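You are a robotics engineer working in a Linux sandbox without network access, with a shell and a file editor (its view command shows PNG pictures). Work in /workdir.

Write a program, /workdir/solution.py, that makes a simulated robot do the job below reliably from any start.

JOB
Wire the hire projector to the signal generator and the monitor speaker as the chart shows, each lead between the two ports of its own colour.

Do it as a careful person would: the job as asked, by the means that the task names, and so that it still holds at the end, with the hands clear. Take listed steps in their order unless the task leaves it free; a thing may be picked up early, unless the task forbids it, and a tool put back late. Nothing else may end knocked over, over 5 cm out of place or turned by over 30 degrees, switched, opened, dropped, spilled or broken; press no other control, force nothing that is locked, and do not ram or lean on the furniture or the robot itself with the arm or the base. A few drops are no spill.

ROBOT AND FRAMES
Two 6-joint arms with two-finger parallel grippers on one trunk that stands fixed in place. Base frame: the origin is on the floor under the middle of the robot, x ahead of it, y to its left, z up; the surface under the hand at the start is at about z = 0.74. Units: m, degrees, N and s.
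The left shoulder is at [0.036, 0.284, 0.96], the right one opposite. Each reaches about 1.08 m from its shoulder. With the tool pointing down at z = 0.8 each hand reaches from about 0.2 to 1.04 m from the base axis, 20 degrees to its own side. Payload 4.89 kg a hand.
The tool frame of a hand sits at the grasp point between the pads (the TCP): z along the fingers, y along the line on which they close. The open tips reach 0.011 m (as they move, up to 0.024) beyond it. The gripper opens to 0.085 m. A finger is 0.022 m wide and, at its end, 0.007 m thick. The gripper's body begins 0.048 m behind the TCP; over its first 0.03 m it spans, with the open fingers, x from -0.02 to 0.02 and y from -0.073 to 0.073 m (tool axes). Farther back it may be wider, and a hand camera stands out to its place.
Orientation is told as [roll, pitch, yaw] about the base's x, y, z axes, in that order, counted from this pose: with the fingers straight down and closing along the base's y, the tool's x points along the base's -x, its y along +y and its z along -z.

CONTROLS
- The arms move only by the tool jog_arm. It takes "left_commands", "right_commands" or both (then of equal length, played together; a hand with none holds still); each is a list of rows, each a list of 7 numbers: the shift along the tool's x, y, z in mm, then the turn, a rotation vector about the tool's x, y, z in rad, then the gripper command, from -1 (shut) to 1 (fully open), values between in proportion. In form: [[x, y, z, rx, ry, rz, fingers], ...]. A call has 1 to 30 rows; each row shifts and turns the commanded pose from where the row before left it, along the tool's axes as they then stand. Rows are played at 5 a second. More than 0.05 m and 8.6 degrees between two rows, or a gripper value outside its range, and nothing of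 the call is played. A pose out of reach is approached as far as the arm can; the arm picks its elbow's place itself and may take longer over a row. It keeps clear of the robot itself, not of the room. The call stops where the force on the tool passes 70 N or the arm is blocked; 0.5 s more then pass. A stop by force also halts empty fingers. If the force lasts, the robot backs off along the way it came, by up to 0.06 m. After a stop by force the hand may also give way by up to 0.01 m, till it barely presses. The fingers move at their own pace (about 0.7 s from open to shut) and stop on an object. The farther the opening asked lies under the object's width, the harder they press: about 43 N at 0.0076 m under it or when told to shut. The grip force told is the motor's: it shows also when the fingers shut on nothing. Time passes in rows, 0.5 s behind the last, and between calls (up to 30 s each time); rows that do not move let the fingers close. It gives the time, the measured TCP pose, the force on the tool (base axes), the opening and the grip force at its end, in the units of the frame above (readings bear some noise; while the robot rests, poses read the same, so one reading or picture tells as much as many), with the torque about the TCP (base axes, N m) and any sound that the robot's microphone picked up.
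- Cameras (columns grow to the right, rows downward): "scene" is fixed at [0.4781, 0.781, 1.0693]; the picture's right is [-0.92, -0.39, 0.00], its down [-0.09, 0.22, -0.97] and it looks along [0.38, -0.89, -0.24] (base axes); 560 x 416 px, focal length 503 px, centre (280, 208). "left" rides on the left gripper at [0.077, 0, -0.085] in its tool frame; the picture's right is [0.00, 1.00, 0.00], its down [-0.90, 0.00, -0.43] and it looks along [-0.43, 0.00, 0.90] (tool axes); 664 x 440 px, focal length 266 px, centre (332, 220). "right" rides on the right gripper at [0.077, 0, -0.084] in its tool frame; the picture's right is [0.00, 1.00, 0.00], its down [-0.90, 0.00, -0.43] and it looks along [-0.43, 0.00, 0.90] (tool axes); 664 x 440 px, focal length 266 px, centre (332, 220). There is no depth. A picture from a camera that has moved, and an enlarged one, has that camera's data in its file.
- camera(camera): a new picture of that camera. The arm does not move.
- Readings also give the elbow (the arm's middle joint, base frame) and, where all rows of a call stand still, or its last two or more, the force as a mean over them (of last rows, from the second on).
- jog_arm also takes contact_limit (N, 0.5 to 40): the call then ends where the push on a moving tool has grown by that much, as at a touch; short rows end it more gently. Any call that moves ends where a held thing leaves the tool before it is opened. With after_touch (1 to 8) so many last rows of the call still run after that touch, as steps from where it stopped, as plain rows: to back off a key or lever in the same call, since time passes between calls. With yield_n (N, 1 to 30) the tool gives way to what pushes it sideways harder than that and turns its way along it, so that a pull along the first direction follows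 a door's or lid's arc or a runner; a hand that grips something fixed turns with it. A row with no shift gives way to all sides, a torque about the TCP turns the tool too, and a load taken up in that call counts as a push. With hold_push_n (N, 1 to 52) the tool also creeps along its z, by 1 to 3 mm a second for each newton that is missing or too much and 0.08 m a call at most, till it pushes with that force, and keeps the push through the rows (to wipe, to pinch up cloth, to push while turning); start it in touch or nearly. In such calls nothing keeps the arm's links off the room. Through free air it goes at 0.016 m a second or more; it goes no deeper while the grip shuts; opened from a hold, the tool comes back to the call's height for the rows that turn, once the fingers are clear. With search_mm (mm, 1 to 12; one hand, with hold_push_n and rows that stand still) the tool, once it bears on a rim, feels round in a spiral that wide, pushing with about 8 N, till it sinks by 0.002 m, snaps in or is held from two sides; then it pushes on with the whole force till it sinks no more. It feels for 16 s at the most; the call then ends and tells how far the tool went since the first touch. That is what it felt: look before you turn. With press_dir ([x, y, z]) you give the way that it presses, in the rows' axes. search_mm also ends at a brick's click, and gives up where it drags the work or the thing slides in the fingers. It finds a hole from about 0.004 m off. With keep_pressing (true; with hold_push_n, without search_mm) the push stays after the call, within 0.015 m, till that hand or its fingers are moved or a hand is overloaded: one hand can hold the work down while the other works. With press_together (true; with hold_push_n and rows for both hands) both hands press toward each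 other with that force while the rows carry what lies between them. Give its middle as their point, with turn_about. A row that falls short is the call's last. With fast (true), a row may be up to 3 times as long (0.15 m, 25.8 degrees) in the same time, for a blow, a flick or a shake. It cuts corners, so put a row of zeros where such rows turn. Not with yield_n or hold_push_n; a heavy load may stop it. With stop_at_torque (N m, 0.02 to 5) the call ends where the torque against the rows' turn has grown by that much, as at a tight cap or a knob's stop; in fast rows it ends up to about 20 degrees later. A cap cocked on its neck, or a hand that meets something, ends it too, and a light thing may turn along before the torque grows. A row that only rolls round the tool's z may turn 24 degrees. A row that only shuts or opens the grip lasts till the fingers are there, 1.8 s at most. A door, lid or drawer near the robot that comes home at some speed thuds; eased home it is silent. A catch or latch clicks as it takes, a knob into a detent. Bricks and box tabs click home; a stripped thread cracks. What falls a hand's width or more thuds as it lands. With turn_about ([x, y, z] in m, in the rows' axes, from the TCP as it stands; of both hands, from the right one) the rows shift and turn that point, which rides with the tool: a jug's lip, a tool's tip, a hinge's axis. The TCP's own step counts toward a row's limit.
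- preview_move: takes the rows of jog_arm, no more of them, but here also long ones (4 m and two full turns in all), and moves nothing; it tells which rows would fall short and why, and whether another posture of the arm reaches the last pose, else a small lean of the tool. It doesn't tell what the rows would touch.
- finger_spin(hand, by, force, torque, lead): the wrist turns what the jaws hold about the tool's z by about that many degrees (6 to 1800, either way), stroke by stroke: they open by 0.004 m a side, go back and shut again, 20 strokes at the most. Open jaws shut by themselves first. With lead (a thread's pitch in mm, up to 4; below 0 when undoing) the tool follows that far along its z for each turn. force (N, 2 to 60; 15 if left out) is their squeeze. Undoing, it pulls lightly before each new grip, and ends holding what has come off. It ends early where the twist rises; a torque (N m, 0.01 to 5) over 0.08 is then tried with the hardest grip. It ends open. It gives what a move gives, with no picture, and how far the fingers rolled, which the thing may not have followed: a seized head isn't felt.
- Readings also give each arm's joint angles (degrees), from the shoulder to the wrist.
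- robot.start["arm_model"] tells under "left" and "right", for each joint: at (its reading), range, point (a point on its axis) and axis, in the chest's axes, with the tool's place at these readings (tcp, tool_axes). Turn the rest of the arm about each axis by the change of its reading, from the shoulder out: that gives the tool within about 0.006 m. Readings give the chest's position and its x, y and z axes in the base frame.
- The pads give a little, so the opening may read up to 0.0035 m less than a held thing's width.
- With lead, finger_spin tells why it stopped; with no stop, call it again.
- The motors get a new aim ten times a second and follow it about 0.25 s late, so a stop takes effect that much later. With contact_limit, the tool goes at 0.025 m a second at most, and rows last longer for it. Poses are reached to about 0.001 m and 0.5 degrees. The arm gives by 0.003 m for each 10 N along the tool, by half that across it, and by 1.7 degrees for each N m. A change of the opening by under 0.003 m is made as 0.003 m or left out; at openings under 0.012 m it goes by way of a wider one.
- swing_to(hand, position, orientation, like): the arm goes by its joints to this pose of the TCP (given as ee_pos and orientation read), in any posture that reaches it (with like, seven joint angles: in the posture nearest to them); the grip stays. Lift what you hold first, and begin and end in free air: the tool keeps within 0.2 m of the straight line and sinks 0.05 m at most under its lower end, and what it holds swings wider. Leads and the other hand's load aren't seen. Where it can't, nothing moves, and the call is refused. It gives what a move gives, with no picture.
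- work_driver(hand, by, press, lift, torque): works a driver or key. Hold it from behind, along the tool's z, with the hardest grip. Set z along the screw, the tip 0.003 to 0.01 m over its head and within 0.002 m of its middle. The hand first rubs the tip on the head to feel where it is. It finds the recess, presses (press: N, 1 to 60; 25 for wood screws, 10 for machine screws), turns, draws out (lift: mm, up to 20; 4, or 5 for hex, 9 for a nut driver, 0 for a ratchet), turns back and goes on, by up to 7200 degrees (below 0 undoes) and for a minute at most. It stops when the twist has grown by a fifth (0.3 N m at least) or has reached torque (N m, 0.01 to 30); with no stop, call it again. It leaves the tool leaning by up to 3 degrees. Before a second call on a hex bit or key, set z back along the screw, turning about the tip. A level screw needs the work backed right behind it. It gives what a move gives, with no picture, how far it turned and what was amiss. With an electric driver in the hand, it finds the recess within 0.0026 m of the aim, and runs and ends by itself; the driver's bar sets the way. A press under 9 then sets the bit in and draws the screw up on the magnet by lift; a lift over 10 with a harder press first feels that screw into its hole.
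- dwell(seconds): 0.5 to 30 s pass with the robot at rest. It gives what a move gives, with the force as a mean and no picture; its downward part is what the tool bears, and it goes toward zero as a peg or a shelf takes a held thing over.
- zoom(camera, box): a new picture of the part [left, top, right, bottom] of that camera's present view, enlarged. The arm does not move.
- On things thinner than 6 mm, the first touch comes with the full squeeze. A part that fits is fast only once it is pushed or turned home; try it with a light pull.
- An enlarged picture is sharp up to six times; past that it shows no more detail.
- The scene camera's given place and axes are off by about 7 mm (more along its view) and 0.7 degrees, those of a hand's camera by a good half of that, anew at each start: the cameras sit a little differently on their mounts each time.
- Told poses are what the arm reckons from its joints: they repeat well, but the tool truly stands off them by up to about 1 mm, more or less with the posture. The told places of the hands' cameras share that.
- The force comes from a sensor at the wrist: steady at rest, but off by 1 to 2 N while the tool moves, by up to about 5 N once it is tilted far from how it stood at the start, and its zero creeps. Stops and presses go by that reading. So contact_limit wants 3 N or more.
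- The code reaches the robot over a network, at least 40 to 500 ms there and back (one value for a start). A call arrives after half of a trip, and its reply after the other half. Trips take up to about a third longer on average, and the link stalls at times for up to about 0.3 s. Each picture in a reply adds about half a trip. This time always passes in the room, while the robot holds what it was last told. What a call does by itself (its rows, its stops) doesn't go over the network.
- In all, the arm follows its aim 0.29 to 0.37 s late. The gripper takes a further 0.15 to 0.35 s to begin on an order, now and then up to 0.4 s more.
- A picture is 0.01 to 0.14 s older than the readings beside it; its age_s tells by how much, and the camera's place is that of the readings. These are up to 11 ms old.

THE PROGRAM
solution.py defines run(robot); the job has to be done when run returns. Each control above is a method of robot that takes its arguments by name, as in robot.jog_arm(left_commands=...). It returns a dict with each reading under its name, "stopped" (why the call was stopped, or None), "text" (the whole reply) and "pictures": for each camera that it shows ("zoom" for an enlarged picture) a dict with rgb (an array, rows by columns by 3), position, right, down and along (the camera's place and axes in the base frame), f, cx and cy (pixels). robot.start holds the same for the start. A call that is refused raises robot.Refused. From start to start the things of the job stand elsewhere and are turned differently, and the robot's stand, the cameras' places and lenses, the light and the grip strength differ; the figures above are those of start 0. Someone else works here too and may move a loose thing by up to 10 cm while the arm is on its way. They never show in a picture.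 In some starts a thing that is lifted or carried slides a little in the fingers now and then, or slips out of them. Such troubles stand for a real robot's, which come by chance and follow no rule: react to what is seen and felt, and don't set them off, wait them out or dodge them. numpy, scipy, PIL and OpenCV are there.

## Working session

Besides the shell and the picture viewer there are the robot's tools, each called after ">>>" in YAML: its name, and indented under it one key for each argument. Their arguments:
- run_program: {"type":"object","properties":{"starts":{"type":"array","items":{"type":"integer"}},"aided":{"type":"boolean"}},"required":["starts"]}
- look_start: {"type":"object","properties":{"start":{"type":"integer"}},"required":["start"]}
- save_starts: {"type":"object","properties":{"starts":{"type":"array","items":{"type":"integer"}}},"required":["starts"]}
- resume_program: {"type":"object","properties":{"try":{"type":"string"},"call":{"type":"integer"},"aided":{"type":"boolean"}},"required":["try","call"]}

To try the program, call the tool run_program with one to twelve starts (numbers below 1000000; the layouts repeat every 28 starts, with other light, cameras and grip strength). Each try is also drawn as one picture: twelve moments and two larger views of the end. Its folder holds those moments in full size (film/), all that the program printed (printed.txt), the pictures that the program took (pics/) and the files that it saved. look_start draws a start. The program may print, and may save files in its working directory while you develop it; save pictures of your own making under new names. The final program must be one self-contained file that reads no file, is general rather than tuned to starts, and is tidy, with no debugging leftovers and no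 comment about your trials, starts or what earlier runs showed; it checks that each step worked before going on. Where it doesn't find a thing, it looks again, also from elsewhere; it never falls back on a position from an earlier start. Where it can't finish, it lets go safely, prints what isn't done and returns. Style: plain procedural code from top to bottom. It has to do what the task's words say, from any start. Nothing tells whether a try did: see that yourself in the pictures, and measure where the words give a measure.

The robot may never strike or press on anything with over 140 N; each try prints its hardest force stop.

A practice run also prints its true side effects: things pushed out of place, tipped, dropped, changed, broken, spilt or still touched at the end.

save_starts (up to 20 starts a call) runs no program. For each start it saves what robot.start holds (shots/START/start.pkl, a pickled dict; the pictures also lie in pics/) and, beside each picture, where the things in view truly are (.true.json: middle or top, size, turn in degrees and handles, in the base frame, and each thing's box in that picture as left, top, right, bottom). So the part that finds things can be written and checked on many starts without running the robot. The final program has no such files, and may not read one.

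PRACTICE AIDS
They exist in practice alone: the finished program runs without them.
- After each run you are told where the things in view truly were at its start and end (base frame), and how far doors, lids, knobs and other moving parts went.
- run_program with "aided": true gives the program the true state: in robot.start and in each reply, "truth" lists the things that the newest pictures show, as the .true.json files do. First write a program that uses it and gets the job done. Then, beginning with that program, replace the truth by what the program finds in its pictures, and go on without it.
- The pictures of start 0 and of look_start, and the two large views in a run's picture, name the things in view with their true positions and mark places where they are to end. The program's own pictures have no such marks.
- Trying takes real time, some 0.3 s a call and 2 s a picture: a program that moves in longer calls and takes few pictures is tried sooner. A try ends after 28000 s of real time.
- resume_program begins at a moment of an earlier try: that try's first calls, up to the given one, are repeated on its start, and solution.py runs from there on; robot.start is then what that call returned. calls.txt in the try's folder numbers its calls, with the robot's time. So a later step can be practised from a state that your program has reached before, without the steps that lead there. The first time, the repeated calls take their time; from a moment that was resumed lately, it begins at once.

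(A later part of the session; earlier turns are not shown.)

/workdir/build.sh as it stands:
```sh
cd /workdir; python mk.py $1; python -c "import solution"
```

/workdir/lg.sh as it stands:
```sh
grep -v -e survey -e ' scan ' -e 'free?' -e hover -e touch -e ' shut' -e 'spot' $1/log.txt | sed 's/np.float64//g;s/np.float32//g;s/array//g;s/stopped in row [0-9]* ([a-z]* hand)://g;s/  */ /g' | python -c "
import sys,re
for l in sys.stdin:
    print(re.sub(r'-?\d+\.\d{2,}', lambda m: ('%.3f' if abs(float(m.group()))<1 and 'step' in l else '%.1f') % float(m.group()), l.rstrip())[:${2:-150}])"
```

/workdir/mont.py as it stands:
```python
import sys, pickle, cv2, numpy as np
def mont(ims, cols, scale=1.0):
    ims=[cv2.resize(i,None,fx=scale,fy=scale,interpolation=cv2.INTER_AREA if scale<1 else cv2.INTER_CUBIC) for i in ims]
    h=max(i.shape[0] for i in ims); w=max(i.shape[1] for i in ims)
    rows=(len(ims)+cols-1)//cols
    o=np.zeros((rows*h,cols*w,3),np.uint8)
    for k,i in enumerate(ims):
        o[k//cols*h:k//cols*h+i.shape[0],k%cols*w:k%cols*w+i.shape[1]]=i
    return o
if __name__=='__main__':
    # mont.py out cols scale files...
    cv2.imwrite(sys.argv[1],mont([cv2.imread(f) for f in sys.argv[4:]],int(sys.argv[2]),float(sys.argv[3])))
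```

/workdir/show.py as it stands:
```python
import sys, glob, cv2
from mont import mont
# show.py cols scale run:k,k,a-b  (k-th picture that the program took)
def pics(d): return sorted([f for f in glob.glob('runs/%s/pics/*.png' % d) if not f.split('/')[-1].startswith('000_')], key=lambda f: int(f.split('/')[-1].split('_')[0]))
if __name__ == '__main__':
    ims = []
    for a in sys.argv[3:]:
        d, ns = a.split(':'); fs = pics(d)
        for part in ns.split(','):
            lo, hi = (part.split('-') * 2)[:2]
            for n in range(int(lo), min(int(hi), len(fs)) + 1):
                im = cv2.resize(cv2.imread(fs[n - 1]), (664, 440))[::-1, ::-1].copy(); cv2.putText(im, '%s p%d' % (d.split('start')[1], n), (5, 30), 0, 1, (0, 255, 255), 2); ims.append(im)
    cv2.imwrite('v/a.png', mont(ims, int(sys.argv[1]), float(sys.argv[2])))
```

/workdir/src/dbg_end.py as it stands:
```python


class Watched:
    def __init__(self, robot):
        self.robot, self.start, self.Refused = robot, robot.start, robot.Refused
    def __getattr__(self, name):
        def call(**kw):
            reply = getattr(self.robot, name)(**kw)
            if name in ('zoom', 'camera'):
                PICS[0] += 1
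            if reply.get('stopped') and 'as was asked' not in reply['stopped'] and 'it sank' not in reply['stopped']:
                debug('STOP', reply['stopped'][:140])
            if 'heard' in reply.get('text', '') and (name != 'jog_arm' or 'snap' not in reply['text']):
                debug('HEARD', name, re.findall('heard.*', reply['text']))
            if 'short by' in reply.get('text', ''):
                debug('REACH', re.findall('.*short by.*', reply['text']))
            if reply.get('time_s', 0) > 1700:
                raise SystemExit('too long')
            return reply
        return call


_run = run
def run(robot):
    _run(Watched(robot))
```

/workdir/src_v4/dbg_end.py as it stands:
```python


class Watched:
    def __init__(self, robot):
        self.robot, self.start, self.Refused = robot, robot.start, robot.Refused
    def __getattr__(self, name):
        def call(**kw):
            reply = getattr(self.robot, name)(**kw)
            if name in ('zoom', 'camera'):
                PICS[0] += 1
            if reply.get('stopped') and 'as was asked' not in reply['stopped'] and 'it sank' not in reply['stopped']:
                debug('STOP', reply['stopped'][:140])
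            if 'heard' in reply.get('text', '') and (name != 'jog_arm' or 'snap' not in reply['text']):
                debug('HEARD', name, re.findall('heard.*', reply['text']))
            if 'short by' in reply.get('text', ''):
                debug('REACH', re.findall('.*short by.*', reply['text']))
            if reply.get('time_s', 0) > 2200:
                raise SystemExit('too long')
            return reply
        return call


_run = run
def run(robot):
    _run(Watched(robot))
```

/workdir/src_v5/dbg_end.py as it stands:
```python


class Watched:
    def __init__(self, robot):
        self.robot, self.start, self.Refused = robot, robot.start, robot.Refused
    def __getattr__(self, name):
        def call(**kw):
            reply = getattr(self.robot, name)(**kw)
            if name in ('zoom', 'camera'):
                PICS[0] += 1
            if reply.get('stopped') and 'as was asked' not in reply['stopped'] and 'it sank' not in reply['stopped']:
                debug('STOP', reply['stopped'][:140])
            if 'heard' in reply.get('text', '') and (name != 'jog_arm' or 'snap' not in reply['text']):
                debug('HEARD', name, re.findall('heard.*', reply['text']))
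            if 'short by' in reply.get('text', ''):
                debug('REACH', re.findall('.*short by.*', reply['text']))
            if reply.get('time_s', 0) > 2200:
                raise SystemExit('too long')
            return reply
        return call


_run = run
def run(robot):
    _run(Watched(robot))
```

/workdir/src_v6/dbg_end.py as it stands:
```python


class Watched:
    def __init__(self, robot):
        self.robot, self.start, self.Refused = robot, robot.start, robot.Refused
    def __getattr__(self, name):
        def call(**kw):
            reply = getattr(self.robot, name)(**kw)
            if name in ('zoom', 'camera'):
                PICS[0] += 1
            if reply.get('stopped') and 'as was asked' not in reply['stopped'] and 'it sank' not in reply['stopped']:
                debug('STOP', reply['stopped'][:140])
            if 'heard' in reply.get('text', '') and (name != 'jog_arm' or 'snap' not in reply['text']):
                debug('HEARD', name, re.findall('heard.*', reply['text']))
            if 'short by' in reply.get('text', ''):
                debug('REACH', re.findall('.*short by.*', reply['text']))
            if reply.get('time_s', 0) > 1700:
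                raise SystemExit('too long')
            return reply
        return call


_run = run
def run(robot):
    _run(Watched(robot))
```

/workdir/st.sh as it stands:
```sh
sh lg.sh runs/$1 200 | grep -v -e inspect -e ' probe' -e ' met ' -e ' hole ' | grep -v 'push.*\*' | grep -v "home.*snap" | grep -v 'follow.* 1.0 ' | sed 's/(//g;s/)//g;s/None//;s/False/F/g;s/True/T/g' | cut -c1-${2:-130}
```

```bash
cd /workdir; sh st.sh 035_start210 170 | grep -v -e '^left' -e '^right' -e '^chest'; python show.py 6 0.48 035_start210:25-72
```

```text
[445 p25] top? 3 0.0 0
[445 p25] step blue black 0 [0.768, 0.119, 1.4 ], 'projector', T 'left', 0.012, -0.006, F, 0.004
[509 p35] top? 3 -0.0 488
[509 p35] step black  0 [0.612, 0.206, 2.0], 'generator', T 'left', 0.004, 0.065, F, 0
[518 p37] cable 0.5 1.7e-14
[546 p39] top? 0 0 0
[546 p39] step blue black 0 [ 0.719, 0.155, -0.093], 'projector', T 'left', 0.004, 0.040, F, 0
[552 p41] cable 0.8 1.7e-14
[581 p43] top? 0 0 505.3
[581 p43] step black  0 [0.738, 0.128, 1.0], 'generator', T 'left', 0.021, 0.008, F, 0
[618 p45] search [1.8 0.7 0.3] [-1.5 1. 0.5] [ 0.2 -14.5 0.6] set
[638 p46] top? 0 0 0
[638 p46] step blue  0 [ 0.798, 0.282, -0.179], 'generator', T 'left', 0.012, 0.008, F, 0
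[680 p49] top? 0 0 0
[680 p49] step blue  0 [ 0.685, 0.205, -0.356 ], 'projector', T 'left', 0.012, 0.008, F, 0
[729 p52] top? 0 0 0
[729 p52] step green  0 [0.648, 0.083, 1.7], 'generator', T 'left', 0.012, 0.008, F, 0
```

View /workdir/v/a.png

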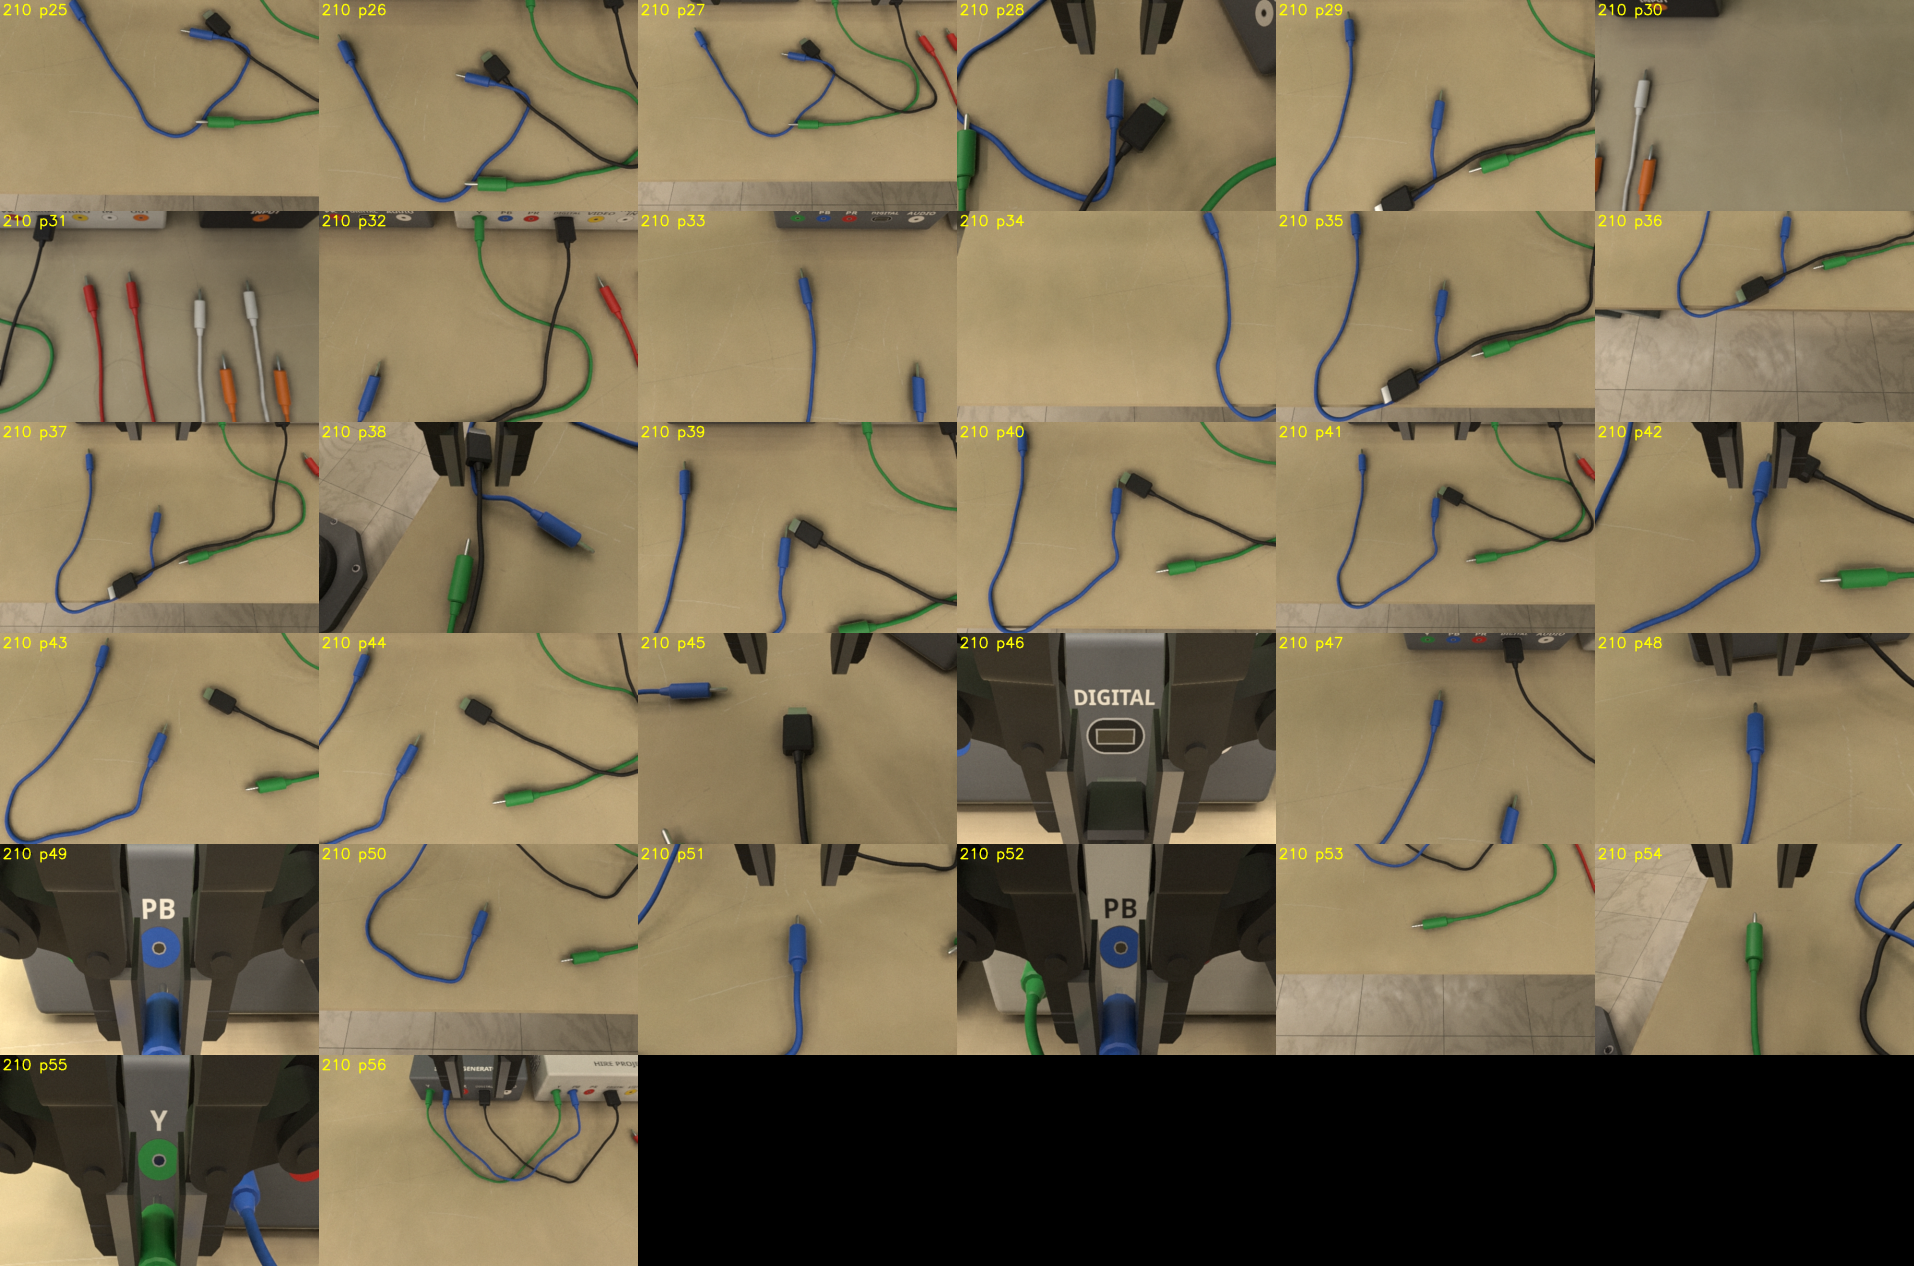

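```bash
cd /workdir && sed -i 's/> 1700/> 2400/' src/dbg_end.py && sh build.sh final && python lint.py; awk 'length>120' solution.py; sh build.sh; cp -r src src_v7
```

```text
unused top run
```

>>> run_program:
  starts: [98,126,94,91,88,93,104,100,101,102,106,108]

```text
start 98: the program ran to its end; ended at 1348 s after 767 calls; force stops 0; side effects: none; picture: runs/036_start98/film.png
truly, at the start (base frame, m): green lead middle [0.715, 0.079, 0.743]; green plug middle [0.834, 0.058, 0.746], turned -115.0 degrees; green plug middle [0.808, 0.004, 0.746], turned -115.0 degrees; blue lead middle [0.683, 0.254, 0.744]; blue plug middle [0.802, 0.291, 0.746], turned -86.0 degrees; blue plug middle [0.796, 0.232, 0.746], turned -85.0 degrees; red lead middle [0.677, -0.149, 0.743]; red plug middle [0.785, -0.095, 0.746], turned -78.0 degrees; red plug middle [0.797, -0.154, 0.746], turned -78.0 degrees; black lead middle [0.663, 0.198, 0.744]; black plug middle [0.779, 0.187, 0.746], turned -108.0 degrees; black plug middle [0.76, 0.132, 0.746], turned -110.0 degrees; white lead middle [0.665, -0.266, 0.743]; white plug middle [0.776, -0.234, 0.746], turned -94.0 degrees; white plug middle [0.786, -0.295, 0.746], turned -89.0 degrees; orange lead middle [0.589, -0.287, 0.742]
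truly, at the end (base frame, m): green lead middle [0.773, 0.174, 0.761]; green plug middle [0.869, 0.295, 0.782], turned -90.0 degrees; green plug middle [0.869, 0.054, 0.782], turned -90.0 degrees; blue lead middle [0.775, 0.139, 0.764]; blue plug middle [0.869, 0.262, 0.782], turned -90.0 degrees; blue plug middle [0.869, 0.022, 0.782], turned -90.0 degrees; red lead middle [0.771, 0.111, 0.766]; red plug middle [0.869, 0.23, 0.782], turned -90.0 degrees; red plug middle [0.869, -0.01, 0.782], turned -90.0 degrees; black lead middle [0.775, 0.067, 0.764]; black plug middle [0.866, 0.19, 0.782], turned -90.0 degrees; black plug middle [0.866, -0.05, 0.782], turned -91.0 degrees; white lead middle [0.779, 0.01, 0.77]; white plug middle [0.869, 0.147, 0.782], turned -90.0 degrees; white plug middle [0.869, -0.126, 0.782], turned -91.0 degrees; orange lead middle [0.758, -0.235, 0.762]
Looking again, because carrying the green lead ended early: stopped in row 4 (left hand): the held thing left the tool; the commanded pose is now the measured one
All six leads are plugged in at both ends.

start 126: the program ran to its end; ended at 1935 s after 1005 calls; force stops 0; side effects: none; picture: runs/036_start126/film.png
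truly, at the start (base frame, m): green lead middle [0.715, 0.079, 0.743]; green plug middle [0.834, 0.058, 0.746], turned -115.0 degrees; green plug middle [0.808, 0.004, 0.746], turned -115.0 degrees; blue lead middle [0.683, 0.254, 0.744]; blue plug middle [0.802, 0.291, 0.746], turned -86.0 degrees; blue plug middle [0.796, 0.232, 0.746], turned -85.0 degrees; red lead middle [0.677, -0.149, 0.743]; red plug middle [0.785, -0.095, 0.746], turned -78.0 degrees; red plug middle [0.797, -0.154, 0.746], turned -78.0 degrees; black lead middle [0.663, 0.198, 0.744]; black plug middle [0.779, 0.187, 0.746], turned -108.0 degrees; black plug middle [0.76, 0.132, 0.746], turned -110.0 degrees; white lead middle [0.665, -0.266, 0.743]; white plug middle [0.776, -0.234, 0.746], turned -94.0 degrees; white plug middle [0.786, -0.295, 0.746], turned -89.0 degrees; orange lead middle [0.589, -0.287, 0.742]
truly, at the end (base frame, m): green lead middle [0.771, 0.18, 0.761]; green plug middle [0.869, 0.295, 0.782], turned -90.0 degrees; green plug middle [0.869, 0.065, 0.782], turned -91.0 degrees; blue lead middle [0.771, 0.147, 0.763]; blue plug middle [0.869, 0.263, 0.782], turned -90.0 degrees; blue plug middle [0.869, 0.033, 0.782], turned -90.0 degrees; red lead middle [0.769, 0.117, 0.764]; red plug middle [0.869, 0.231, 0.782], turned -90.0 degrees; red plug middle [0.869, 0.001, 0.782], turned -91.0 degrees; black lead middle [0.774, 0.084, 0.763]; black plug middle [0.867, 0.191, 0.782], turned -90.0 degrees; black plug middle [0.866, -0.039, 0.782], turned -90.0 degrees; white lead middle [0.776, 0.016, 0.766]; white plug middle [0.869, 0.148, 0.782], turned -90.0 degrees; white plug middle [0.869, -0.115, 0.782], turned -91.0 degrees; orange lead middle [0.76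, -0.231, 0.762]
Looking again, because the blue port of the projector does not show where it was
Looking again, because the orange plug was not felt in its port
Looking again, because carrying the orange lead ended early: stopped in row 1 (right hand): the force on the tool changed by as much as was asked; the commanded pose now lies on the row's line, as far along as the tool got
Looking again, because carrying the orange lead ended early: stopped in row 1 (right hand): the force on the tool changed by as much as was asked; the commanded pose now lies on the row's line, as far along as the tool got
Looking again, because carrying the orange lead ended early: stopped in row 1 (right hand): the force on the tool changed by as much as was asked; the commanded pose now lies on the row's line, as far along as the tool got
All six leads are plugged in at both ends.

start 94: the program ran to its end; ended at 1174 s after 647 calls; force stops 0; side effects: none; picture: runs/036_start94/film.png
truly, at the start (base frame, m): green lead middle [0.72, 0.021, 0.743]; green plug middle [0.807, 0.103, 0.746], turned -61.0 degrees; green plug middle [0.836, 0.051, 0.746], turned -61.0 degrees; blue lead middle [0.707, 0.358, 0.743]; blue plug middle [0.818, 0.403, 0.746], turned -83.0 degrees; blue plug middle [0.826, 0.343, 0.746], turned -83.0 degrees; red lead middle [0.68, -0.13, 0.744]; red plug middle [0.784, -0.062, 0.746], turned -72.0 degrees; red plug middle [0.797, -0.122, 0.746], turned -69.0 degrees; black lead middle [0.703, 0.134, 0.743]; black plug middle [0.787, 0.216, 0.746], turned -61.0 degrees; black plug middle [0.816, 0.164, 0.746], turned -61.0 degrees; white lead middle [0.675, -0.19, 0.744]; white plug middle [0.788, -0.164, 0.746], turned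 -91.0 degrees; white plug middle [0.793, -0.222, 0.746], turned -92.0 degrees; orange lead middle [0.769, -0.442, 0.743]
truly, at the end (base frame, m): green lead middle [0.775, 0.231, 0.76]; green plug middle [0.869, 0.353, 0.782], turned -91.0 degrees; green plug middle [0.869, 0.104, 0.782], turned -90.0 degrees; blue lead middle [0.774, 0.197, 0.763]; blue plug middle [0.869, 0.32, 0.782], turned -90.0 degrees; blue plug middle [0.869, 0.072, 0.782], turned -90.0 degrees; red lead middle [0.793, 0.167, 0.769]; red plug middle [0.869, 0.288, 0.782], turned -90.0 degrees; red plug middle [0.869, 0.04, 0.782], turned -90.0 degrees; black lead middle [0.774, 0.125, 0.76]; black plug middle [0.866, 0.248, 0.782], turned -89.0 degrees; black plug middle [0.866, 0.0, 0.782], turned -91.0 degrees; white lead middle [0.789, 0.072, 0.771]; white plug middle [0.869, 0.205, 0.782], turned -90.0 degrees; white plug middle [0.869, -0.076, 0.782], turned -91.0 degrees; orange lead middle [0.758, -0.188, 0.762]
All six leads are plugged in at both ends.

start 91: the program ran to its end; ended at 1246 s after 725 calls; force stops 0; side effects: none; picture: runs/036_start91/film.png
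truly, at the start (base frame, m): green lead middle [0.714, 0.025, 0.743]; green plug middle [0.829, 0.06, 0.746], turned -88.0 degrees; green plug middle [0.831, 0.0, 0.746], turned -88.0 degrees; blue lead middle [0.614, 0.253, 0.743]; blue plug middle [0.724, 0.303, 0.746], turned -80.0 degrees; blue plug middle [0.734, 0.245, 0.746], turned -81.0 degrees; red lead middle [0.693, -0.117, 0.743]; red plug middle [0.807, -0.084, 0.746], turned -93.0 degrees; red plug middle [0.812, -0.144, 0.746], turned -88.0 degrees; black lead middle [0.693, 0.203, 0.743]; black plug middle [0.8, 0.155, 0.746], turned -129.0 degrees; black plug middle [0.762, 0.108, 0.746], turned -129.0 degrees; white lead middle [0.621, -0.125, 0.744]; white plug middle [0.739, -0.114, 0.746], turned -96.0 degrees; white plug middle [0.733, -0.169, 0.746], turned -95.0 degrees; orange lead middle [0.66, -0.44, 0.743]
truly, at the end (base frame, m): green lead middle [0.774, 0.174, 0.761]; green plug middle [0.869, 0.295, 0.782], turned -90.0 degrees; green plug middle [0.869, 0.054, 0.782], turned -90.0 degrees; blue lead middle [0.772, 0.143, 0.764]; blue plug middle [0.869, 0.263, 0.782], turned -90.0 degrees; blue plug middle [0.869, 0.022, 0.782], turned -90.0 degrees; red lead middle [0.771, 0.105, 0.764]; red plug middle [0.869, 0.231, 0.782], turned -90.0 degrees; red plug middle [0.869, -0.01, 0.782], turned -90.0 degrees; black lead middle [0.773, 0.076, 0.762]; black plug middle [0.866, 0.191, 0.782], turned -90.0 degrees; black plug middle [0.866, -0.05, 0.782], turned -90.0 degrees; white lead middle [0.779, 0.011, 0.768]; white plug middle [0.869, 0.148, 0.782], turned -89.0 degrees; white plug middle [0.869, -0.126, 0.782], turned -90.0 degrees; orange lead middle [0.758, -0.239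, 0.762]
Looking again, because the fingers stand 0.0 mm apart on the blue lead
Looking again, because carrying the white lead ended early: stopped in row 2 (left hand): the force on the tool changed by as much as was asked; the commanded pose now lies on the row's line, as far along as the tool got
All six leads are plugged in at both ends.

start 88: the program ran to its end; ended at 1756 s after 1045 calls; force stops 0; side effects: none; picture: runs/036_start88/film.png
truly, at the start (base frame, m): green lead middle [0.716, 0.019, 0.743]; green plug middle [0.822, 0.075, 0.746], turned -77.0 degrees; green plug middle [0.836, 0.017, 0.746], turned -77.0 degrees; blue lead middle [0.69, 0.249, 0.743]; blue plug middle [0.781, 0.327, 0.746], turned -64.0 degrees; blue plug middle [0.808, 0.273, 0.746], turned -64.0 degrees; red lead middle [0.67, -0.073, 0.743]; red plug middle [0.79, -0.07, 0.746], turned -103.0 degrees; red plug middle [0.777, -0.129, 0.746], turned -103.0 degrees; black lead middle [0.642, 0.038, 0.744]; black plug middle [0.719, 0.128, 0.746], turned -56.0 degrees; black plug middle [0.753, 0.078, 0.746], turned -54.0 degrees; white lead middle [0.697, -0.204, 0.743]; white plug middle [0.815, -0.225, 0.746], turned -115.0 degrees; white plug middle [0.789, -0.28, 0.746], turned -115.0 degrees; orange lead middle [0.849, -0.372, 0.743]
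truly, at the end (base frame, m): green lead middle [0.773, 0.176, 0.76]; green plug middle [0.869, 0.295, 0.782], turned -89.0 degrees; green plug middle [0.869, 0.054, 0.782], turned -90.0 degrees; blue lead middle [0.772, 0.139, 0.765]; blue plug middle [0.869, 0.263, 0.782], turned -89.0 degrees; blue plug middle [0.869, 0.022, 0.782], turned -90.0 degrees; red lead middle [0.771, 0.111, 0.764]; red plug middle [0.869, 0.231, 0.782], turned -89.0 degrees; red plug middle [0.869, -0.01, 0.782], turned -91.0 degrees; black lead middle [0.772, 0.071, 0.762]; black plug middle [0.866, 0.191, 0.782], turned -89.0 degrees; black plug middle [0.866, -0.05, 0.782], turned -90.0 degrees; white lead middle [0.779, 0.011, 0.767]; white plug middle [0.869, 0.148, 0.782], turned -89.0 degrees; white plug middle [0.869, -0.126, 0.782], turned -91.0 degrees; orange lead middle [0.772, -0.239, 0.771]
Looking again, because the fingers came down on something beside the green lead
Looking again, because the fingers came down on something beside the green lead
Looking again, because the fingers came down on something beside the blue lead
Looking again, because carrying the green lead ended early: stopped in row 4 (left hand): the force on the tool changed by as much as was asked; the commanded pose now lies on the row's line, as far along as the tool got
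Looking again, because the fingers came down on something beside the green plug in the generator
All six leads are plugged in at both ends.

start 93: the program ran to its end; ended at 1505 s after 786 calls; force stops 0; side effects: none; picture: runs/036_start93/film.png
truly, at the start (base frame, m): green lead middle [0.712, -0.024, 0.743]; green plug middle [0.825, -0.042, 0.746], turned -113.0 degrees; green plug middle [0.812, -0.099, 0.746], turned -115.0 degrees; blue lead middle [0.635, 0.147, 0.743]; blue plug middle [0.742, 0.202, 0.746], turned -77.0 degrees; blue plug middle [0.755, 0.143, 0.746], turned -77.0 degrees; red lead middle [0.669, -0.151, 0.743]; red plug middle [0.789, -0.143, 0.746], turned -101.0 degrees; red plug middle [0.777, -0.202, 0.746], turned -101.0 degrees; black lead middle [0.698, 0.09, 0.745]; black plug middle [0.821, 0.066, 0.746], turned -104.0 degrees; black plug middle [0.775, 0.012, 0.746], turned -115.0 degrees; white lead middle [0.675, -0.4, 0.743]; white plug middle [0.759, -0.314, 0.746], turned -59.0 degrees; white plug middle [0.79, -0.365, 0.746], turned -59.0 degrees; orange lead middle [0.644, -0.493, 0.743]
truly, at the end (base frame, m): green lead middle [0.774, 0.076, 0.761]; green plug middle [0.869, 0.196, 0.782], turned -90.0 degrees; green plug middle [0.869, -0.046, 0.782], turned -90.0 degrees; blue lead middle [0.772, 0.045, 0.763]; blue plug middle [0.869, 0.164, 0.782], turned -90.0 degrees; blue plug middle [0.869, -0.078, 0.782], turned -90.0 degrees; red lead middle [0.771, 0.012, 0.764]; red plug middle [0.869, 0.132, 0.782], turned -90.0 degrees; red plug middle [0.869, -0.11, 0.782], turned -91.0 degrees; black lead middle [0.772, -0.028, 0.762]; black plug middle [0.866, 0.092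, 0.782], turned -90.0 degrees; black plug middle [0.866, -0.15, 0.782], turned -91.0 degrees; white lead middle [0.779, -0.088, 0.767]; white plug middle [0.869, 0.049, 0.782], turned -90.0 degrees; white plug middle [0.868, -0.226, 0.782], turned -91.0 degrees; orange lead middle [0.756, -0.343, 0.762]
Looking again, because carrying the green lead ended early: stopped in row 4 (right hand): the held thing left the tool; the commanded pose is now the measured one
Looking again, because the fingers stand 0.0 mm apart on the blue lead
Looking again, because carrying the white lead ended early: stopped in row 3 (right hand): the held thing left the tool; the commanded pose is now the measured one
All six leads are plugged in at both ends.

start 104: the program ran to its end; ended at 1035 s after 624 calls; force stops 0; side effects: none; picture: runs/036_start104/film.png
truly, at the start (base frame, m): green lead middle [0.718, 0.153, 0.744]; green plug middle [0.837, 0.172, 0.746], turned -96.0 degrees; green plug middle [0.831, 0.112, 0.746], turned -96.0 degrees; blue lead middle [0.639, 0.385, 0.743]; blue plug middle [0.757, 0.407, 0.746], turned -94.0 degrees; blue plug middle [0.753, 0.347, 0.746], turned -94.0 degrees; red lead middle [0.675, -0.051, 0.744]; red plug middle [0.767, 0.027, 0.746], turned -64.0 degrees; red plug middle [0.793, -0.027, 0.746], turned -66.0 degrees; black lead middle [0.692, 0.215, 0.744]; black plug middle [0.791, 0.278, 0.746], turned -69.0 degrees; black plug middle [0.807, 0.226, 0.746], turned -72.0 degrees; white lead middle [0.687, -0.124, 0.744]; white plug middle [0.806, -0.141, 0.746], turned -114.0 degrees; white plug middle [0.781, -0.196, 0.746], turned -114.0 degrees; orange lead middle [0.632, -0.257, 0.743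]
truly, at the end (base frame, m): green lead middle [0.772, 0.271, 0.759]; green plug middle [0.869, 0.384, 0.782], turned -90.0 degrees; green plug middle [0.869, 0.154, 0.782], turned -90.0 degrees; blue lead middle [0.77, 0.238, 0.762]; blue plug middle [0.869, 0.351, 0.782], turned -90.0 degrees; blue plug middle [0.869, 0.122, 0.782], turned -90.0 degrees; red lead middle [0.787, 0.211, 0.768]; red plug middle [0.869, 0.319, 0.782], turned -90.0 degrees; red plug middle [0.869, 0.09, 0.782], turned -90.0 degrees; black lead middle [0.77, 0.167, 0.761]; black plug middle [0.866, 0.279, 0.781], turned -89.0 degrees; black plug middle [0.866, 0.05, 0.782], turned -90.0 degrees; white lead middle [0.781, 0.115, 0.771]; white plug middle [0.869, 0.236, 0.782], turned -90.0 degrees; white plug middle [0.869, -0.026, 0.782], turned -91.0 degrees; orange lead middle [0.752, -0.117, 0.762]
Looking again, because the fingers came down on something beside the black plug in the generator
All six leads are plugged in at both ends.

start 100: the program ran to its end; ended at 1216 s after 755 calls; force stops 0; side effects: none; picture: runs/036_start100/film.png
truly, at the start (base frame, m): green lead middle [0.711, 0.112, 0.743]; green plug middle [0.829, 0.135, 0.746], turned -93.0 degrees; green plug middle [0.826, 0.075, 0.746], turned -93.0 degrees; blue lead middle [0.62, 0.322, 0.742]; blue plug middle [0.722, 0.385, 0.746], turned -73.0 degrees; blue plug middle [0.74, 0.328, 0.746], turned -73.0 degrees; red lead middle [0.662, 0.021, 0.743]; red plug middle [0.782, 0.028, 0.746], turned -101.0 degrees; red plug middle [0.77, -0.031, 0.746], turned -101.0 degrees; black lead middle [0.7, 0.256, 0.743]; black plug middle [0.812, 0.291, 0.746], turned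 -87.0 degrees; black plug middle [0.815, 0.231, 0.746], turned -87.0 degrees; white lead middle [0.711, -0.164, 0.743]; white plug middle [0.83, -0.148, 0.746], turned -97.0 degrees; white plug middle [0.822, -0.208, 0.746], turned -97.0 degrees; orange lead middle [0.683, -0.338, 0.743]
truly, at the end (base frame, m): green lead middle [0.773, 0.274, 0.761]; green plug middle [0.869, 0.392, 0.782], turned -89.0 degrees; green plug middle [0.869, 0.154, 0.782], turned -90.0 degrees; blue lead middle [0.771, 0.241, 0.765]; blue plug middle [0.869, 0.36, 0.782], turned -89.0 degrees; blue plug middle [0.869, 0.122, 0.782], turned -90.0 degrees; red lead middle [0.77, 0.209, 0.766]; red plug middle [0.869, 0.328, 0.782], turned -90.0 degrees; red plug middle [0.869, 0.09, 0.782], turned -90.0 degrees; black lead middle [0.77, 0.172, 0.762]; black plug middle [0.865, 0.287, 0.781], turned -85.0 degrees; black plug middle [0.866, 0.05, 0.782], turned -90.0 degrees; white lead middle [0.778, 0.109, 0.768]; white plug middle [0.869, 0.245, 0.782], turned -89.0 degrees; white plug middle [0.869, -0.026, 0.782], turned -90.0 degrees; orange lead middle [0.758, -0.132, 0.762]
Looking again, because carrying the green lead ended early: stopped in row 5 (left hand): the force on the tool changed by as much as was asked; the commanded pose now lies on the row's line, as far along as the tool got
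Looking again, because carrying the green lead ended early: stopped in row 6 (left hand): the force on the tool changed by as much as was asked; the commanded pose now lies on the row's line, as far along as the tool got
Looking again, because the fingers came down on something beside the black plug in the generator
All six leads are plugged in at both ends.

start 101: the program ran to its end; ended at 1190 s after 656 calls; force stops 0; side effects: none; picture: runs/036_start101/film.png
truly, at the start (base frame, m): green lead middle [0.688, -0.046, 0.743]; green plug middle [0.782, 0.028, 0.746], turned -66.0 degrees; green plug middle [0.806, -0.027, 0.746], turned -66.0 degrees; blue lead middle [0.68, 0.28, 0.743]; blue plug middle [0.786, 0.336, 0.746], turned -77.0 degrees; blue plug middle [0.8, 0.278, 0.746], turned -77.0 degrees; red lead middle [0.711, -0.148, 0.743]; red plug middle [0.819, -0.094, 0.746], turned -81.0 degrees; red plug middle [0.83, -0.153, 0.746], turned -77.0 degrees; black lead middle [0.68, 0.155, 0.743]; black plug middle [0.796, 0.174, 0.746], turned -96.0 degrees; black plug middle [0.79, 0.114, 0.746], turned -96.0 degrees; white lead middle [0.66, -0.172, 0.744]; white plug middle [0.782, -0.204, 0.746], turned -112.0 degrees; white plug middle [0.732, -0.265, 0.746], turned -127.0 degrees; orange lead middle [0.592, -0.334, 0.74]
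truly, at the end (base frame, m): green lead middle [0.772, 0.175, 0.763]; green plug middle [0.869, 0.295, 0.782], turned -90.0 degrees; green plug middle [0.869, 0.054, 0.782], turned -90.0 degrees; blue lead middle [0.772, 0.143, 0.762]; blue plug middle [0.869, 0.263, 0.782], turned -90.0 degrees; blue plug middle [0.869, 0.022, 0.782], turned -90.0 degrees; red lead middle [0.771, 0.111, 0.764]; red plug middle [0.869, 0.23, 0.782], turned -90.0 degrees; red plug middle [0.869, -0.01, 0.782], turned -90.0 degrees; black lead middle [0.773, 0.07, 0.761]; black plug middle [0.866, 0.19, 0.782], turned -90.0 degrees; black plug middle [0.866, -0.05, 0.782], turned -90.0 degrees; white lead middle [0.779, 0.011, 0.767]; white plug middle [0.869, 0.147, 0.782], turned -90.0 degrees; white plug middle [0.869, -0.126, 0.782], turned -91.0 degrees; orange lead middle [0.752, -0.223, 0.763]
All six leads are plugged in at both ends.

start 102: the program ran to its end; ended at 1160 s after 649 calls; force stops 0; side effects: none; picture: runs/036_start102/film.png
truly, at the start (base frame, m): green lead middle [0.693, 0.051, 0.743]; green plug middle [0.804, 0.094, 0.746], turned -84.0 degrees; green plug middle [0.813, 0.034, 0.746], turned -84.0 degrees; blue lead middle [0.632, 0.238, 0.743]; blue plug middle [0.751, 0.247, 0.746], turned -100.0 degrees; blue plug middle [0.741, 0.188, 0.746], turned -100.0 degrees; red lead middle [0.689, -0.075, 0.743]; red plug middle [0.808, -0.054, 0.746], turned -94.0 degrees; red plug middle [0.803, -0.114, 0.746], turned -94.0 degrees; black lead middle [0.621, 0.087, 0.744]; black plug middle [0.73, 0.131, 0.746], turned -83.0 degrees; black plug middle [0.738, 0.071, 0.746], turned -82.0 degrees; white lead middle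 [0.683, -0.216, 0.743]; white plug middle [0.781, -0.186, 0.746], turned -67.0 degrees; white plug middle [0.805, -0.242, 0.746], turned -67.0 degrees; orange lead middle [0.614, -0.265, 0.742]
truly, at the end (base frame, m): green lead middle [0.784, 0.212, 0.768]; green plug middle [0.869, 0.345, 0.782], turned -91.0 degrees; green plug middle [0.869, 0.104, 0.782], turned -90.0 degrees; blue lead middle [0.784, 0.187, 0.768]; blue plug middle [0.869, 0.313, 0.782], turned -89.0 degrees; blue plug middle [0.869, 0.072, 0.782], turned -90.0 degrees; red lead middle [0.771, 0.16, 0.767]; red plug middle [0.869, 0.281, 0.782], turned -90.0 degrees; red plug middle [0.869, 0.04, 0.782], turned -90.0 degrees; black lead middle [0.776, 0.137, 0.765]; black plug middle [0.867, 0.241, 0.782], turned -90.0 degrees; black plug middle [0.866, 0.0, 0.782], turned -91.0 degrees; white lead middle [0.781, 0.066, 0.769]; white plug middle [0.869, 0.198, 0.782], turned -90.0 degrees; white plug middle [0.869, -0.076, 0.782], turned -90.0 degrees; orange lead middle [0.756, -0.189, 0.762]
All six leads are plugged in at both ends.

start 106: the program ran to its end; ended at 1463 s after 750 calls; force stops 0; side effects: none; picture: runs/036_start106/film.png
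truly, at the start (base frame, m): green lead middle [0.677, -0.125, 0.743]; green plug middle [0.792, -0.092, 0.746], turned -88.0 degrees; green plug middle [0.794, -0.152, 0.746], turned -88.0 degrees; blue lead middle [0.596, 0.041, 0.741]; blue plug middle [0.695, 0.11, 0.746], turned -70.0 degrees; blue plug middle [0.715, 0.053, 0.746], turned -70.0 degrees; red lead middle [0.687, -0.276, 0.743]; red plug middle [0.795, -0.221, 0.746], turned -78.0 degrees; red plug middle [0.808, -0.28, 0.746], turned -78.0 degrees; black lead middle [0.682, 0.026, 0.744]; black plug middle [0.788, 0.059, 0.746], turned -81.0 degrees; black plug middle [0.797, 0.0, 0.746], turned -81.0 degrees; white lead middle [0.674, -0.367, 0.743]; white plug middle [0.786, -0.326, 0.746], turned -84.0 degrees; white plug middle [0.792, -0.385, 0.746], turned -84.0 degrees; orange lead middle [0.798, -0.559, 0.743]
truly, at the end (base frame, m): green lead middle [0.772, 0.075, 0.764]; green plug middle [0.869, 0.195, 0.782], turned -90.0 degrees; green plug middle [0.869, -0.046, 0.782], turned -90.0 degrees; blue lead middle [0.772, 0.043, 0.762]; blue plug middle [0.869, 0.163, 0.782], turned -90.0 degrees; blue plug middle [0.869, -0.078, 0.782], turned -90.0 degrees; red lead middle [0.771, 0.012, 0.764]; red plug middle [0.869, 0.131, 0.782], turned -90.0 degrees; red plug middle [0.869, -0.11, 0.782], turned -91.0 degrees; black lead middle [0.774, -0.024, 0.76]; black plug middle [0.866, 0.091, 0.782], turned -90.0 degrees; black plug middle [0.866, -0.149, 0.782], turned -90.0 degrees; white lead middle [0.779, -0.088, 0.767]; white plug middle [0.869, 0.048, 0.782], turned -90.0 degrees; white plug middle [0.868, -0.225, 0.782], turned -91.0 degrees; orange lead middle [0.759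, -0.337, 0.763]
All six leads are plugged in at both ends.

start 108: the program ran to its end; ended at 1151 s after 700 calls; force stops 0; side effects: none; picture: runs/036_start108/film.png
truly, at the start (base frame, m): green lead middle [0.715, -0.017, 0.743]; green plug middle [0.822, 0.038, 0.746], turned -77.0 degrees; green plug middle [0.835, -0.02, 0.746], turned -77.0 degrees; blue lead middle [0.645, 0.302, 0.743]; blue plug middle [0.764, 0.314, 0.746], turned -98.0 degrees; blue plug middle [0.755, 0.255, 0.746], turned -98.0 degrees; red lead middle [0.691, -0.097, 0.744]; red plug middle [0.809, -0.084, 0.746], turned -91.0 degrees; red plug middle [0.804, -0.131, 0.746], turned -96.0 degrees; black lead middle [0.675, 0.135, 0.743]; black plug middle [0.784, 0.18, 0.746], turned -82.0 degrees; black plug middle [0.792, 0.12, 0.746], turned -82.0 degrees; white lead middle [0.673, -0.144, 0.744]; white plug middle [0.784, -0.186, 0.746], turned -123.0 degrees; white plug middle [0.752, -0.234, 0.746], turned -128.0 degrees; orange lead middle [0.625, -0.267, 0.743]
truly, at the end (base frame, m): green lead middle [0.772, 0.176, 0.763]; green plug middle [0.869, 0.295, 0.782], turned -90.0 degrees; green plug middle [0.869, 0.054, 0.782], turned -90.0 degrees; blue lead middle [0.772, 0.143, 0.762]; blue plug middle [0.869, 0.262, 0.782], turned -90.0 degrees; blue plug middle [0.869, 0.022, 0.782], turned -90.0 degrees; red lead middle [0.771, 0.11, 0.764]; red plug middle [0.869, 0.23, 0.782], turned -90.0 degrees; red plug middle [0.869, -0.01, 0.782], turned -91.0 degrees; black lead middle [0.773, 0.071, 0.761]; black plug middle [0.867, 0.19, 0.782], turned -90.0 degrees; black plug middle [0.866, -0.05, 0.782], turned -90.0 degrees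; white lead middle [0.78, 0.01, 0.766]; white plug middle [0.869, 0.147, 0.782], turned -89.0 degrees; white plug middle [0.869, -0.126, 0.782], turned -91.0 degrees; orange lead middle [0.758, -0.236, 0.762]
All six leads are plugged in at both ends.
```

```bash
cd /workdir; for s in 100 104 88; do echo "== $s"; grep -e 'again' -e RESEAT -e TROUBLE -e 'follow' -e 'survey' -e ' hole ' runs/036_start$s/log.txt | cut -c1-200 | tail -32; done; echo; grep -c RESEAT runs/036_*/log.txt; grep -h -e thud -e pop runs/036_*/log.txt | cut -c1-100 | head
```

```text
== 100
[315 p47] follow projector 0.9608 [ 0.7 -0.   0. ] 0
[323 p49] follow speaker 0.9705 [-0. -0.  0.] 0
[362 p58] TROUBLE carrying the green lead ended early: stopped in row 6 (left hand): the force on the tool changed by as much as was asked; the commanded pose now lies on the row's line, as far along 
[374 p59] follow generator 0.957 [-0.7  0.7  0. ] 0
[378 p61] follow projector 0.9578 [-0. -0.  0.] 0
[387 p63] follow speaker 0.9669 [-0. -0.  0.] 0
[483 p80]    hole [-0.7152 -0.2601  0.    ] aim 0.3254
[556 p87]    hole [-0.691  0.086  0.   ] aim 0.2111
[625 p95]    hole [0.3666 0.1266 0.    ] aim 0.2184
[697 p102]    hole [ 0.5663 -0.0071  0.    ] aim 1.118
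[739 p105]    hole [2.9738 1.6883 0.    ] aim 0.5867
[820 p112]    hole [ 1.2177 -0.5694  0.    ] aim 0
[871 p115]    hole [-1.4541  0.1566  0.    ] aim 0.4241
[944 p122]    hole [-0.408 -0.078  0.   ] aim 0.0004677
[984 p125]    hole [0.0183 0.0156 0.    ] aim 0.1323
[1008 p125] again speaker orange right 12.4 [-0.2  0.2  0. ]
[1027 p125] again projector white right 12.4 [-0.2 -0.3 -0.3]
[1048 p125] again projector black left 21.2 [-0.8 -0.7 -0.2]
[1063 p125] again projector red left 12.4 [-0.3  0.1  0. ]
[1078 p125] again projector blue left 12 [-0.9  0.5  0.3]
[1091 p125] again projector green left 12.4 [-0.3 -0.6  0.1]
[1106 p125] again generator white left 12 [-0.7 -1.1  0.2]
[1123 p125] TROUBLE the fingers came down on something beside the black plug in the generator
[1128 p126] follow generator 0.9688 [ 6. -3.  0.] 0.6875
[1132 p128] follow projector 0.959 [-0.   0.7  0. ] 0
[1141 p130] follow speaker 0.9652 [ 7.4 -0.7  0. ] 0
[1155 p131] again generator red left 12 [-0.9 -0.9  0.1]
[1170 p131] again generator blue left 12 [-0.5  2.5  0. ]
[1186 p131] again generator green left 12.4 [-2.1  4.2 -0.1]
[1196 p132] follow generator 0.9682 [3.  1.6 0. ] 0
[1200 p134] follow projector 0.957 [-0. -0.  0.] 0
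[1209 p136] follow speaker 0.9671 [-0.7 -0.   0. ] 0
== 104
[19 p8] survey left 45 0.04448 [ 0.4859  0.3015  2.9042 -0.6121 -1.0316  0.0461] 0.7812 {'generator': array([ 0.8774,  0.3897, -0.0528]), 'projector': array([0.8782, 0.1538, 0.0014])}
[41 p16] survey right 39 0.03558 [ 1.6203  0.3629 -1.5411  2.9746 -0.6241 -7.9665] 0.7812 {'generator': array([ 0.8774,  0.3897, -0.0528]), 'projector': array([0.8801, 0.154 , 0.0005]), 'speaker': arr
[115 p28]    hole [-1.8332 -0.2316  0.    ] aim 0
[186 p35]    hole [-0.3434  0.2314  0.    ] aim 0.2358
[224 p38]    hole [-0.4264 -0.0878  0.    ] aim 0.4911
[323 p49]    hole [0.3869 0.2177 0.    ] aim 0.7139
[394 p56]    hole [ 0.7111 -0.1204  0.    ] aim 0.692
[440 p59]    hole [ 0.4389 -0.1604  0.    ] aim 0.8659
[557 p73]    hole [-0.0842  0.3486  0.    ] aim 0.7581
[603 p76]    hole [-0.6272  0.0331  0.    ] aim 0.5039
[662 p80]    hole [ 0.552  -0.0111  0.    ] aim 0.7231
[709 p83]    hole [1.8114 0.2874 0.    ] aim 0
[751 p86]    hole [ 0.0386 -0.0778  0.    ] aim -0.1523
[793 p89]    hole [ 0.6153 -0.0325  0.    ] aim -0.2866
[818 p89] again projector orange right 12.5 [-0.4  2.6  0.2]
[833 p89] again projector white right 12.5 [-1.  -1.3  0.2]
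[857 p89] again projector black left 21.1 [ 0.1 -1.3 -0.5]
[873 p89] again projector red left 12 [-0.3  0.   0.2]
[889 p89] again projector blue left 12 [-0.1  0.4  0.1]
[905 p89] again projector green left 12.5 [-0.4 -0.1  0.2]
[919 p89] again generator white left 12 [-0.3  1.4  0.2]
[939 p89] TROUBLE the fingers came down on something beside the black plug in the generator
[944 p90] follow generator 0.9527 [ 3.  -6.7  0. ] 2.75
[949 p92] follow projector 0.953 [-1.4 -0.7  0. ] 0
[958 p94] follow speaker 0.9666 [-0. -0.  0.] 0
[972 p95] again generator red left 12 [-0.4  0.2 -0.2]
[987 p95] again generator blue left 12.5 [-0.4  2.9 -0.2]
[1003 p95] again generator green left 12.5 [-0.6  2.7  0.4]
[1014 p96] follow generator 0.9694 [-0.   0.7  0. ] 0
[1019 p98] follow projector 0.9493 [-0. -0.  0.] 0
[1028 p100] follow speaker 0.9658 [-0. -0.  0.] 0
== 88
[447 p77] follow speaker 0.9692 [-0. -0.  0.] 0
[572 p99]    hole [ 0.8968 -0.5948  0.    ] aim 0.3544
[601 p102] TROUBLE the fingers came down on something beside the blue lead
[608 p103] follow generator 0.9605 [-0.7 -0.   0. ] 0
[617 p105] follow projector 0.9614 [-0.7 -0.   0. ] 0
[622 p107] follow speaker 0.9683 [-0. -0.  0.] 0
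[723 p125]    hole [0.2125 1.3594 0.    ] aim 0.5862
[765 p129] TROUBLE carrying the green lead ended early: stopped in row 4 (left hand): the force on the tool changed by as much as was asked; the commanded pose now lies on the row's line, as far along
[777 p130] follow generator 0.9468 [-3.7 -4.4  0. ] 2.063
[786 p132] follow projector 0.9615 [ 0.7 -0.7  0. ] 0
[792 p134] follow speaker 0.9679 [-0.  -0.7  0. ] 0
[920 p156]    hole [0.4644 0.2226 0.    ] aim 0.9004
[1022 p167]    hole [-0.5817  0.0215  0.    ] aim 0
[1093 p170]    hole [-0.2545 -0.1856  0.    ] aim 0.6694
[1171 p177]    hole [-0.3466  0.0399  0.    ] aim 0.773
[1242 p180]    hole [0.4073 0.1038 0.    ] aim 0.6123
[1362 p193]    hole [ 0.8458 -0.2024  0.    ] aim 0.8767
[1403 p197]    hole [-1.0193  0.3992  0.    ] aim 0.9805
[1427 p197] again projector orange right 12 [ 0.1  0.7 -0.1]
[1443 p197] again projector white right 12.4 [-0.1  1.   0.2]
[1484 p197] again projector black right 21.1 [-0.3  2.6  0. ]
[1500 p197] again projector red right 12.4 [-0.5  3.   0.5]
[1550 p197] again projector blue left 12 [-0.7  0.  -0.2]
[1566 p197] again projector green left 12.4 [-1.2  3.1  0.6]
[1607 p197] again generator white left 12 [ 1.8 -5.5 -0.2]
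[1649 p197] again generator black left 21.1 [-0.1 -5.   0.2]
[1665 p197] again generator red left 12 [-0.4 -2.9 -0.5]
[1716 p197] again generator blue left 12 [-3.4 11.3  3.3]
[1730 p197] TROUBLE the fingers came down on something beside the green plug in the generator
[1735 p198] follow generator 0.9592 [9.7 5.3 0. ] -1.375
[1744 p200] follow projector 0.958 [ 0.7 -0.   0. ] 0
[1751 p202] follow speaker 0.97 [ 0.7 -0.   0. ] 0

runs/036_start100/log.txt:0
runs/036_start101/log.txt:0
runs/036_start102/log.txt:0
runs/036_start104/log.txt:0
runs/036_start106/log.txt:0
runs/036_start108/log.txt:0
runs/036_start126/log.txt:0
runs/036_start88/log.txt:0
runs/036_start91/log.txt:0
runs/036_start93/log.txt:0
runs/036_start94/log.txt:0
runs/036_start98/log.txt:0
[303 p41] HEARD jog_arm ['heard: thud']
[351 p45]    home black generator left {'snap', 'thud'} [ 2.28   -0.3414 -0.3   ] [ -0.1 -14.8   0.1
```

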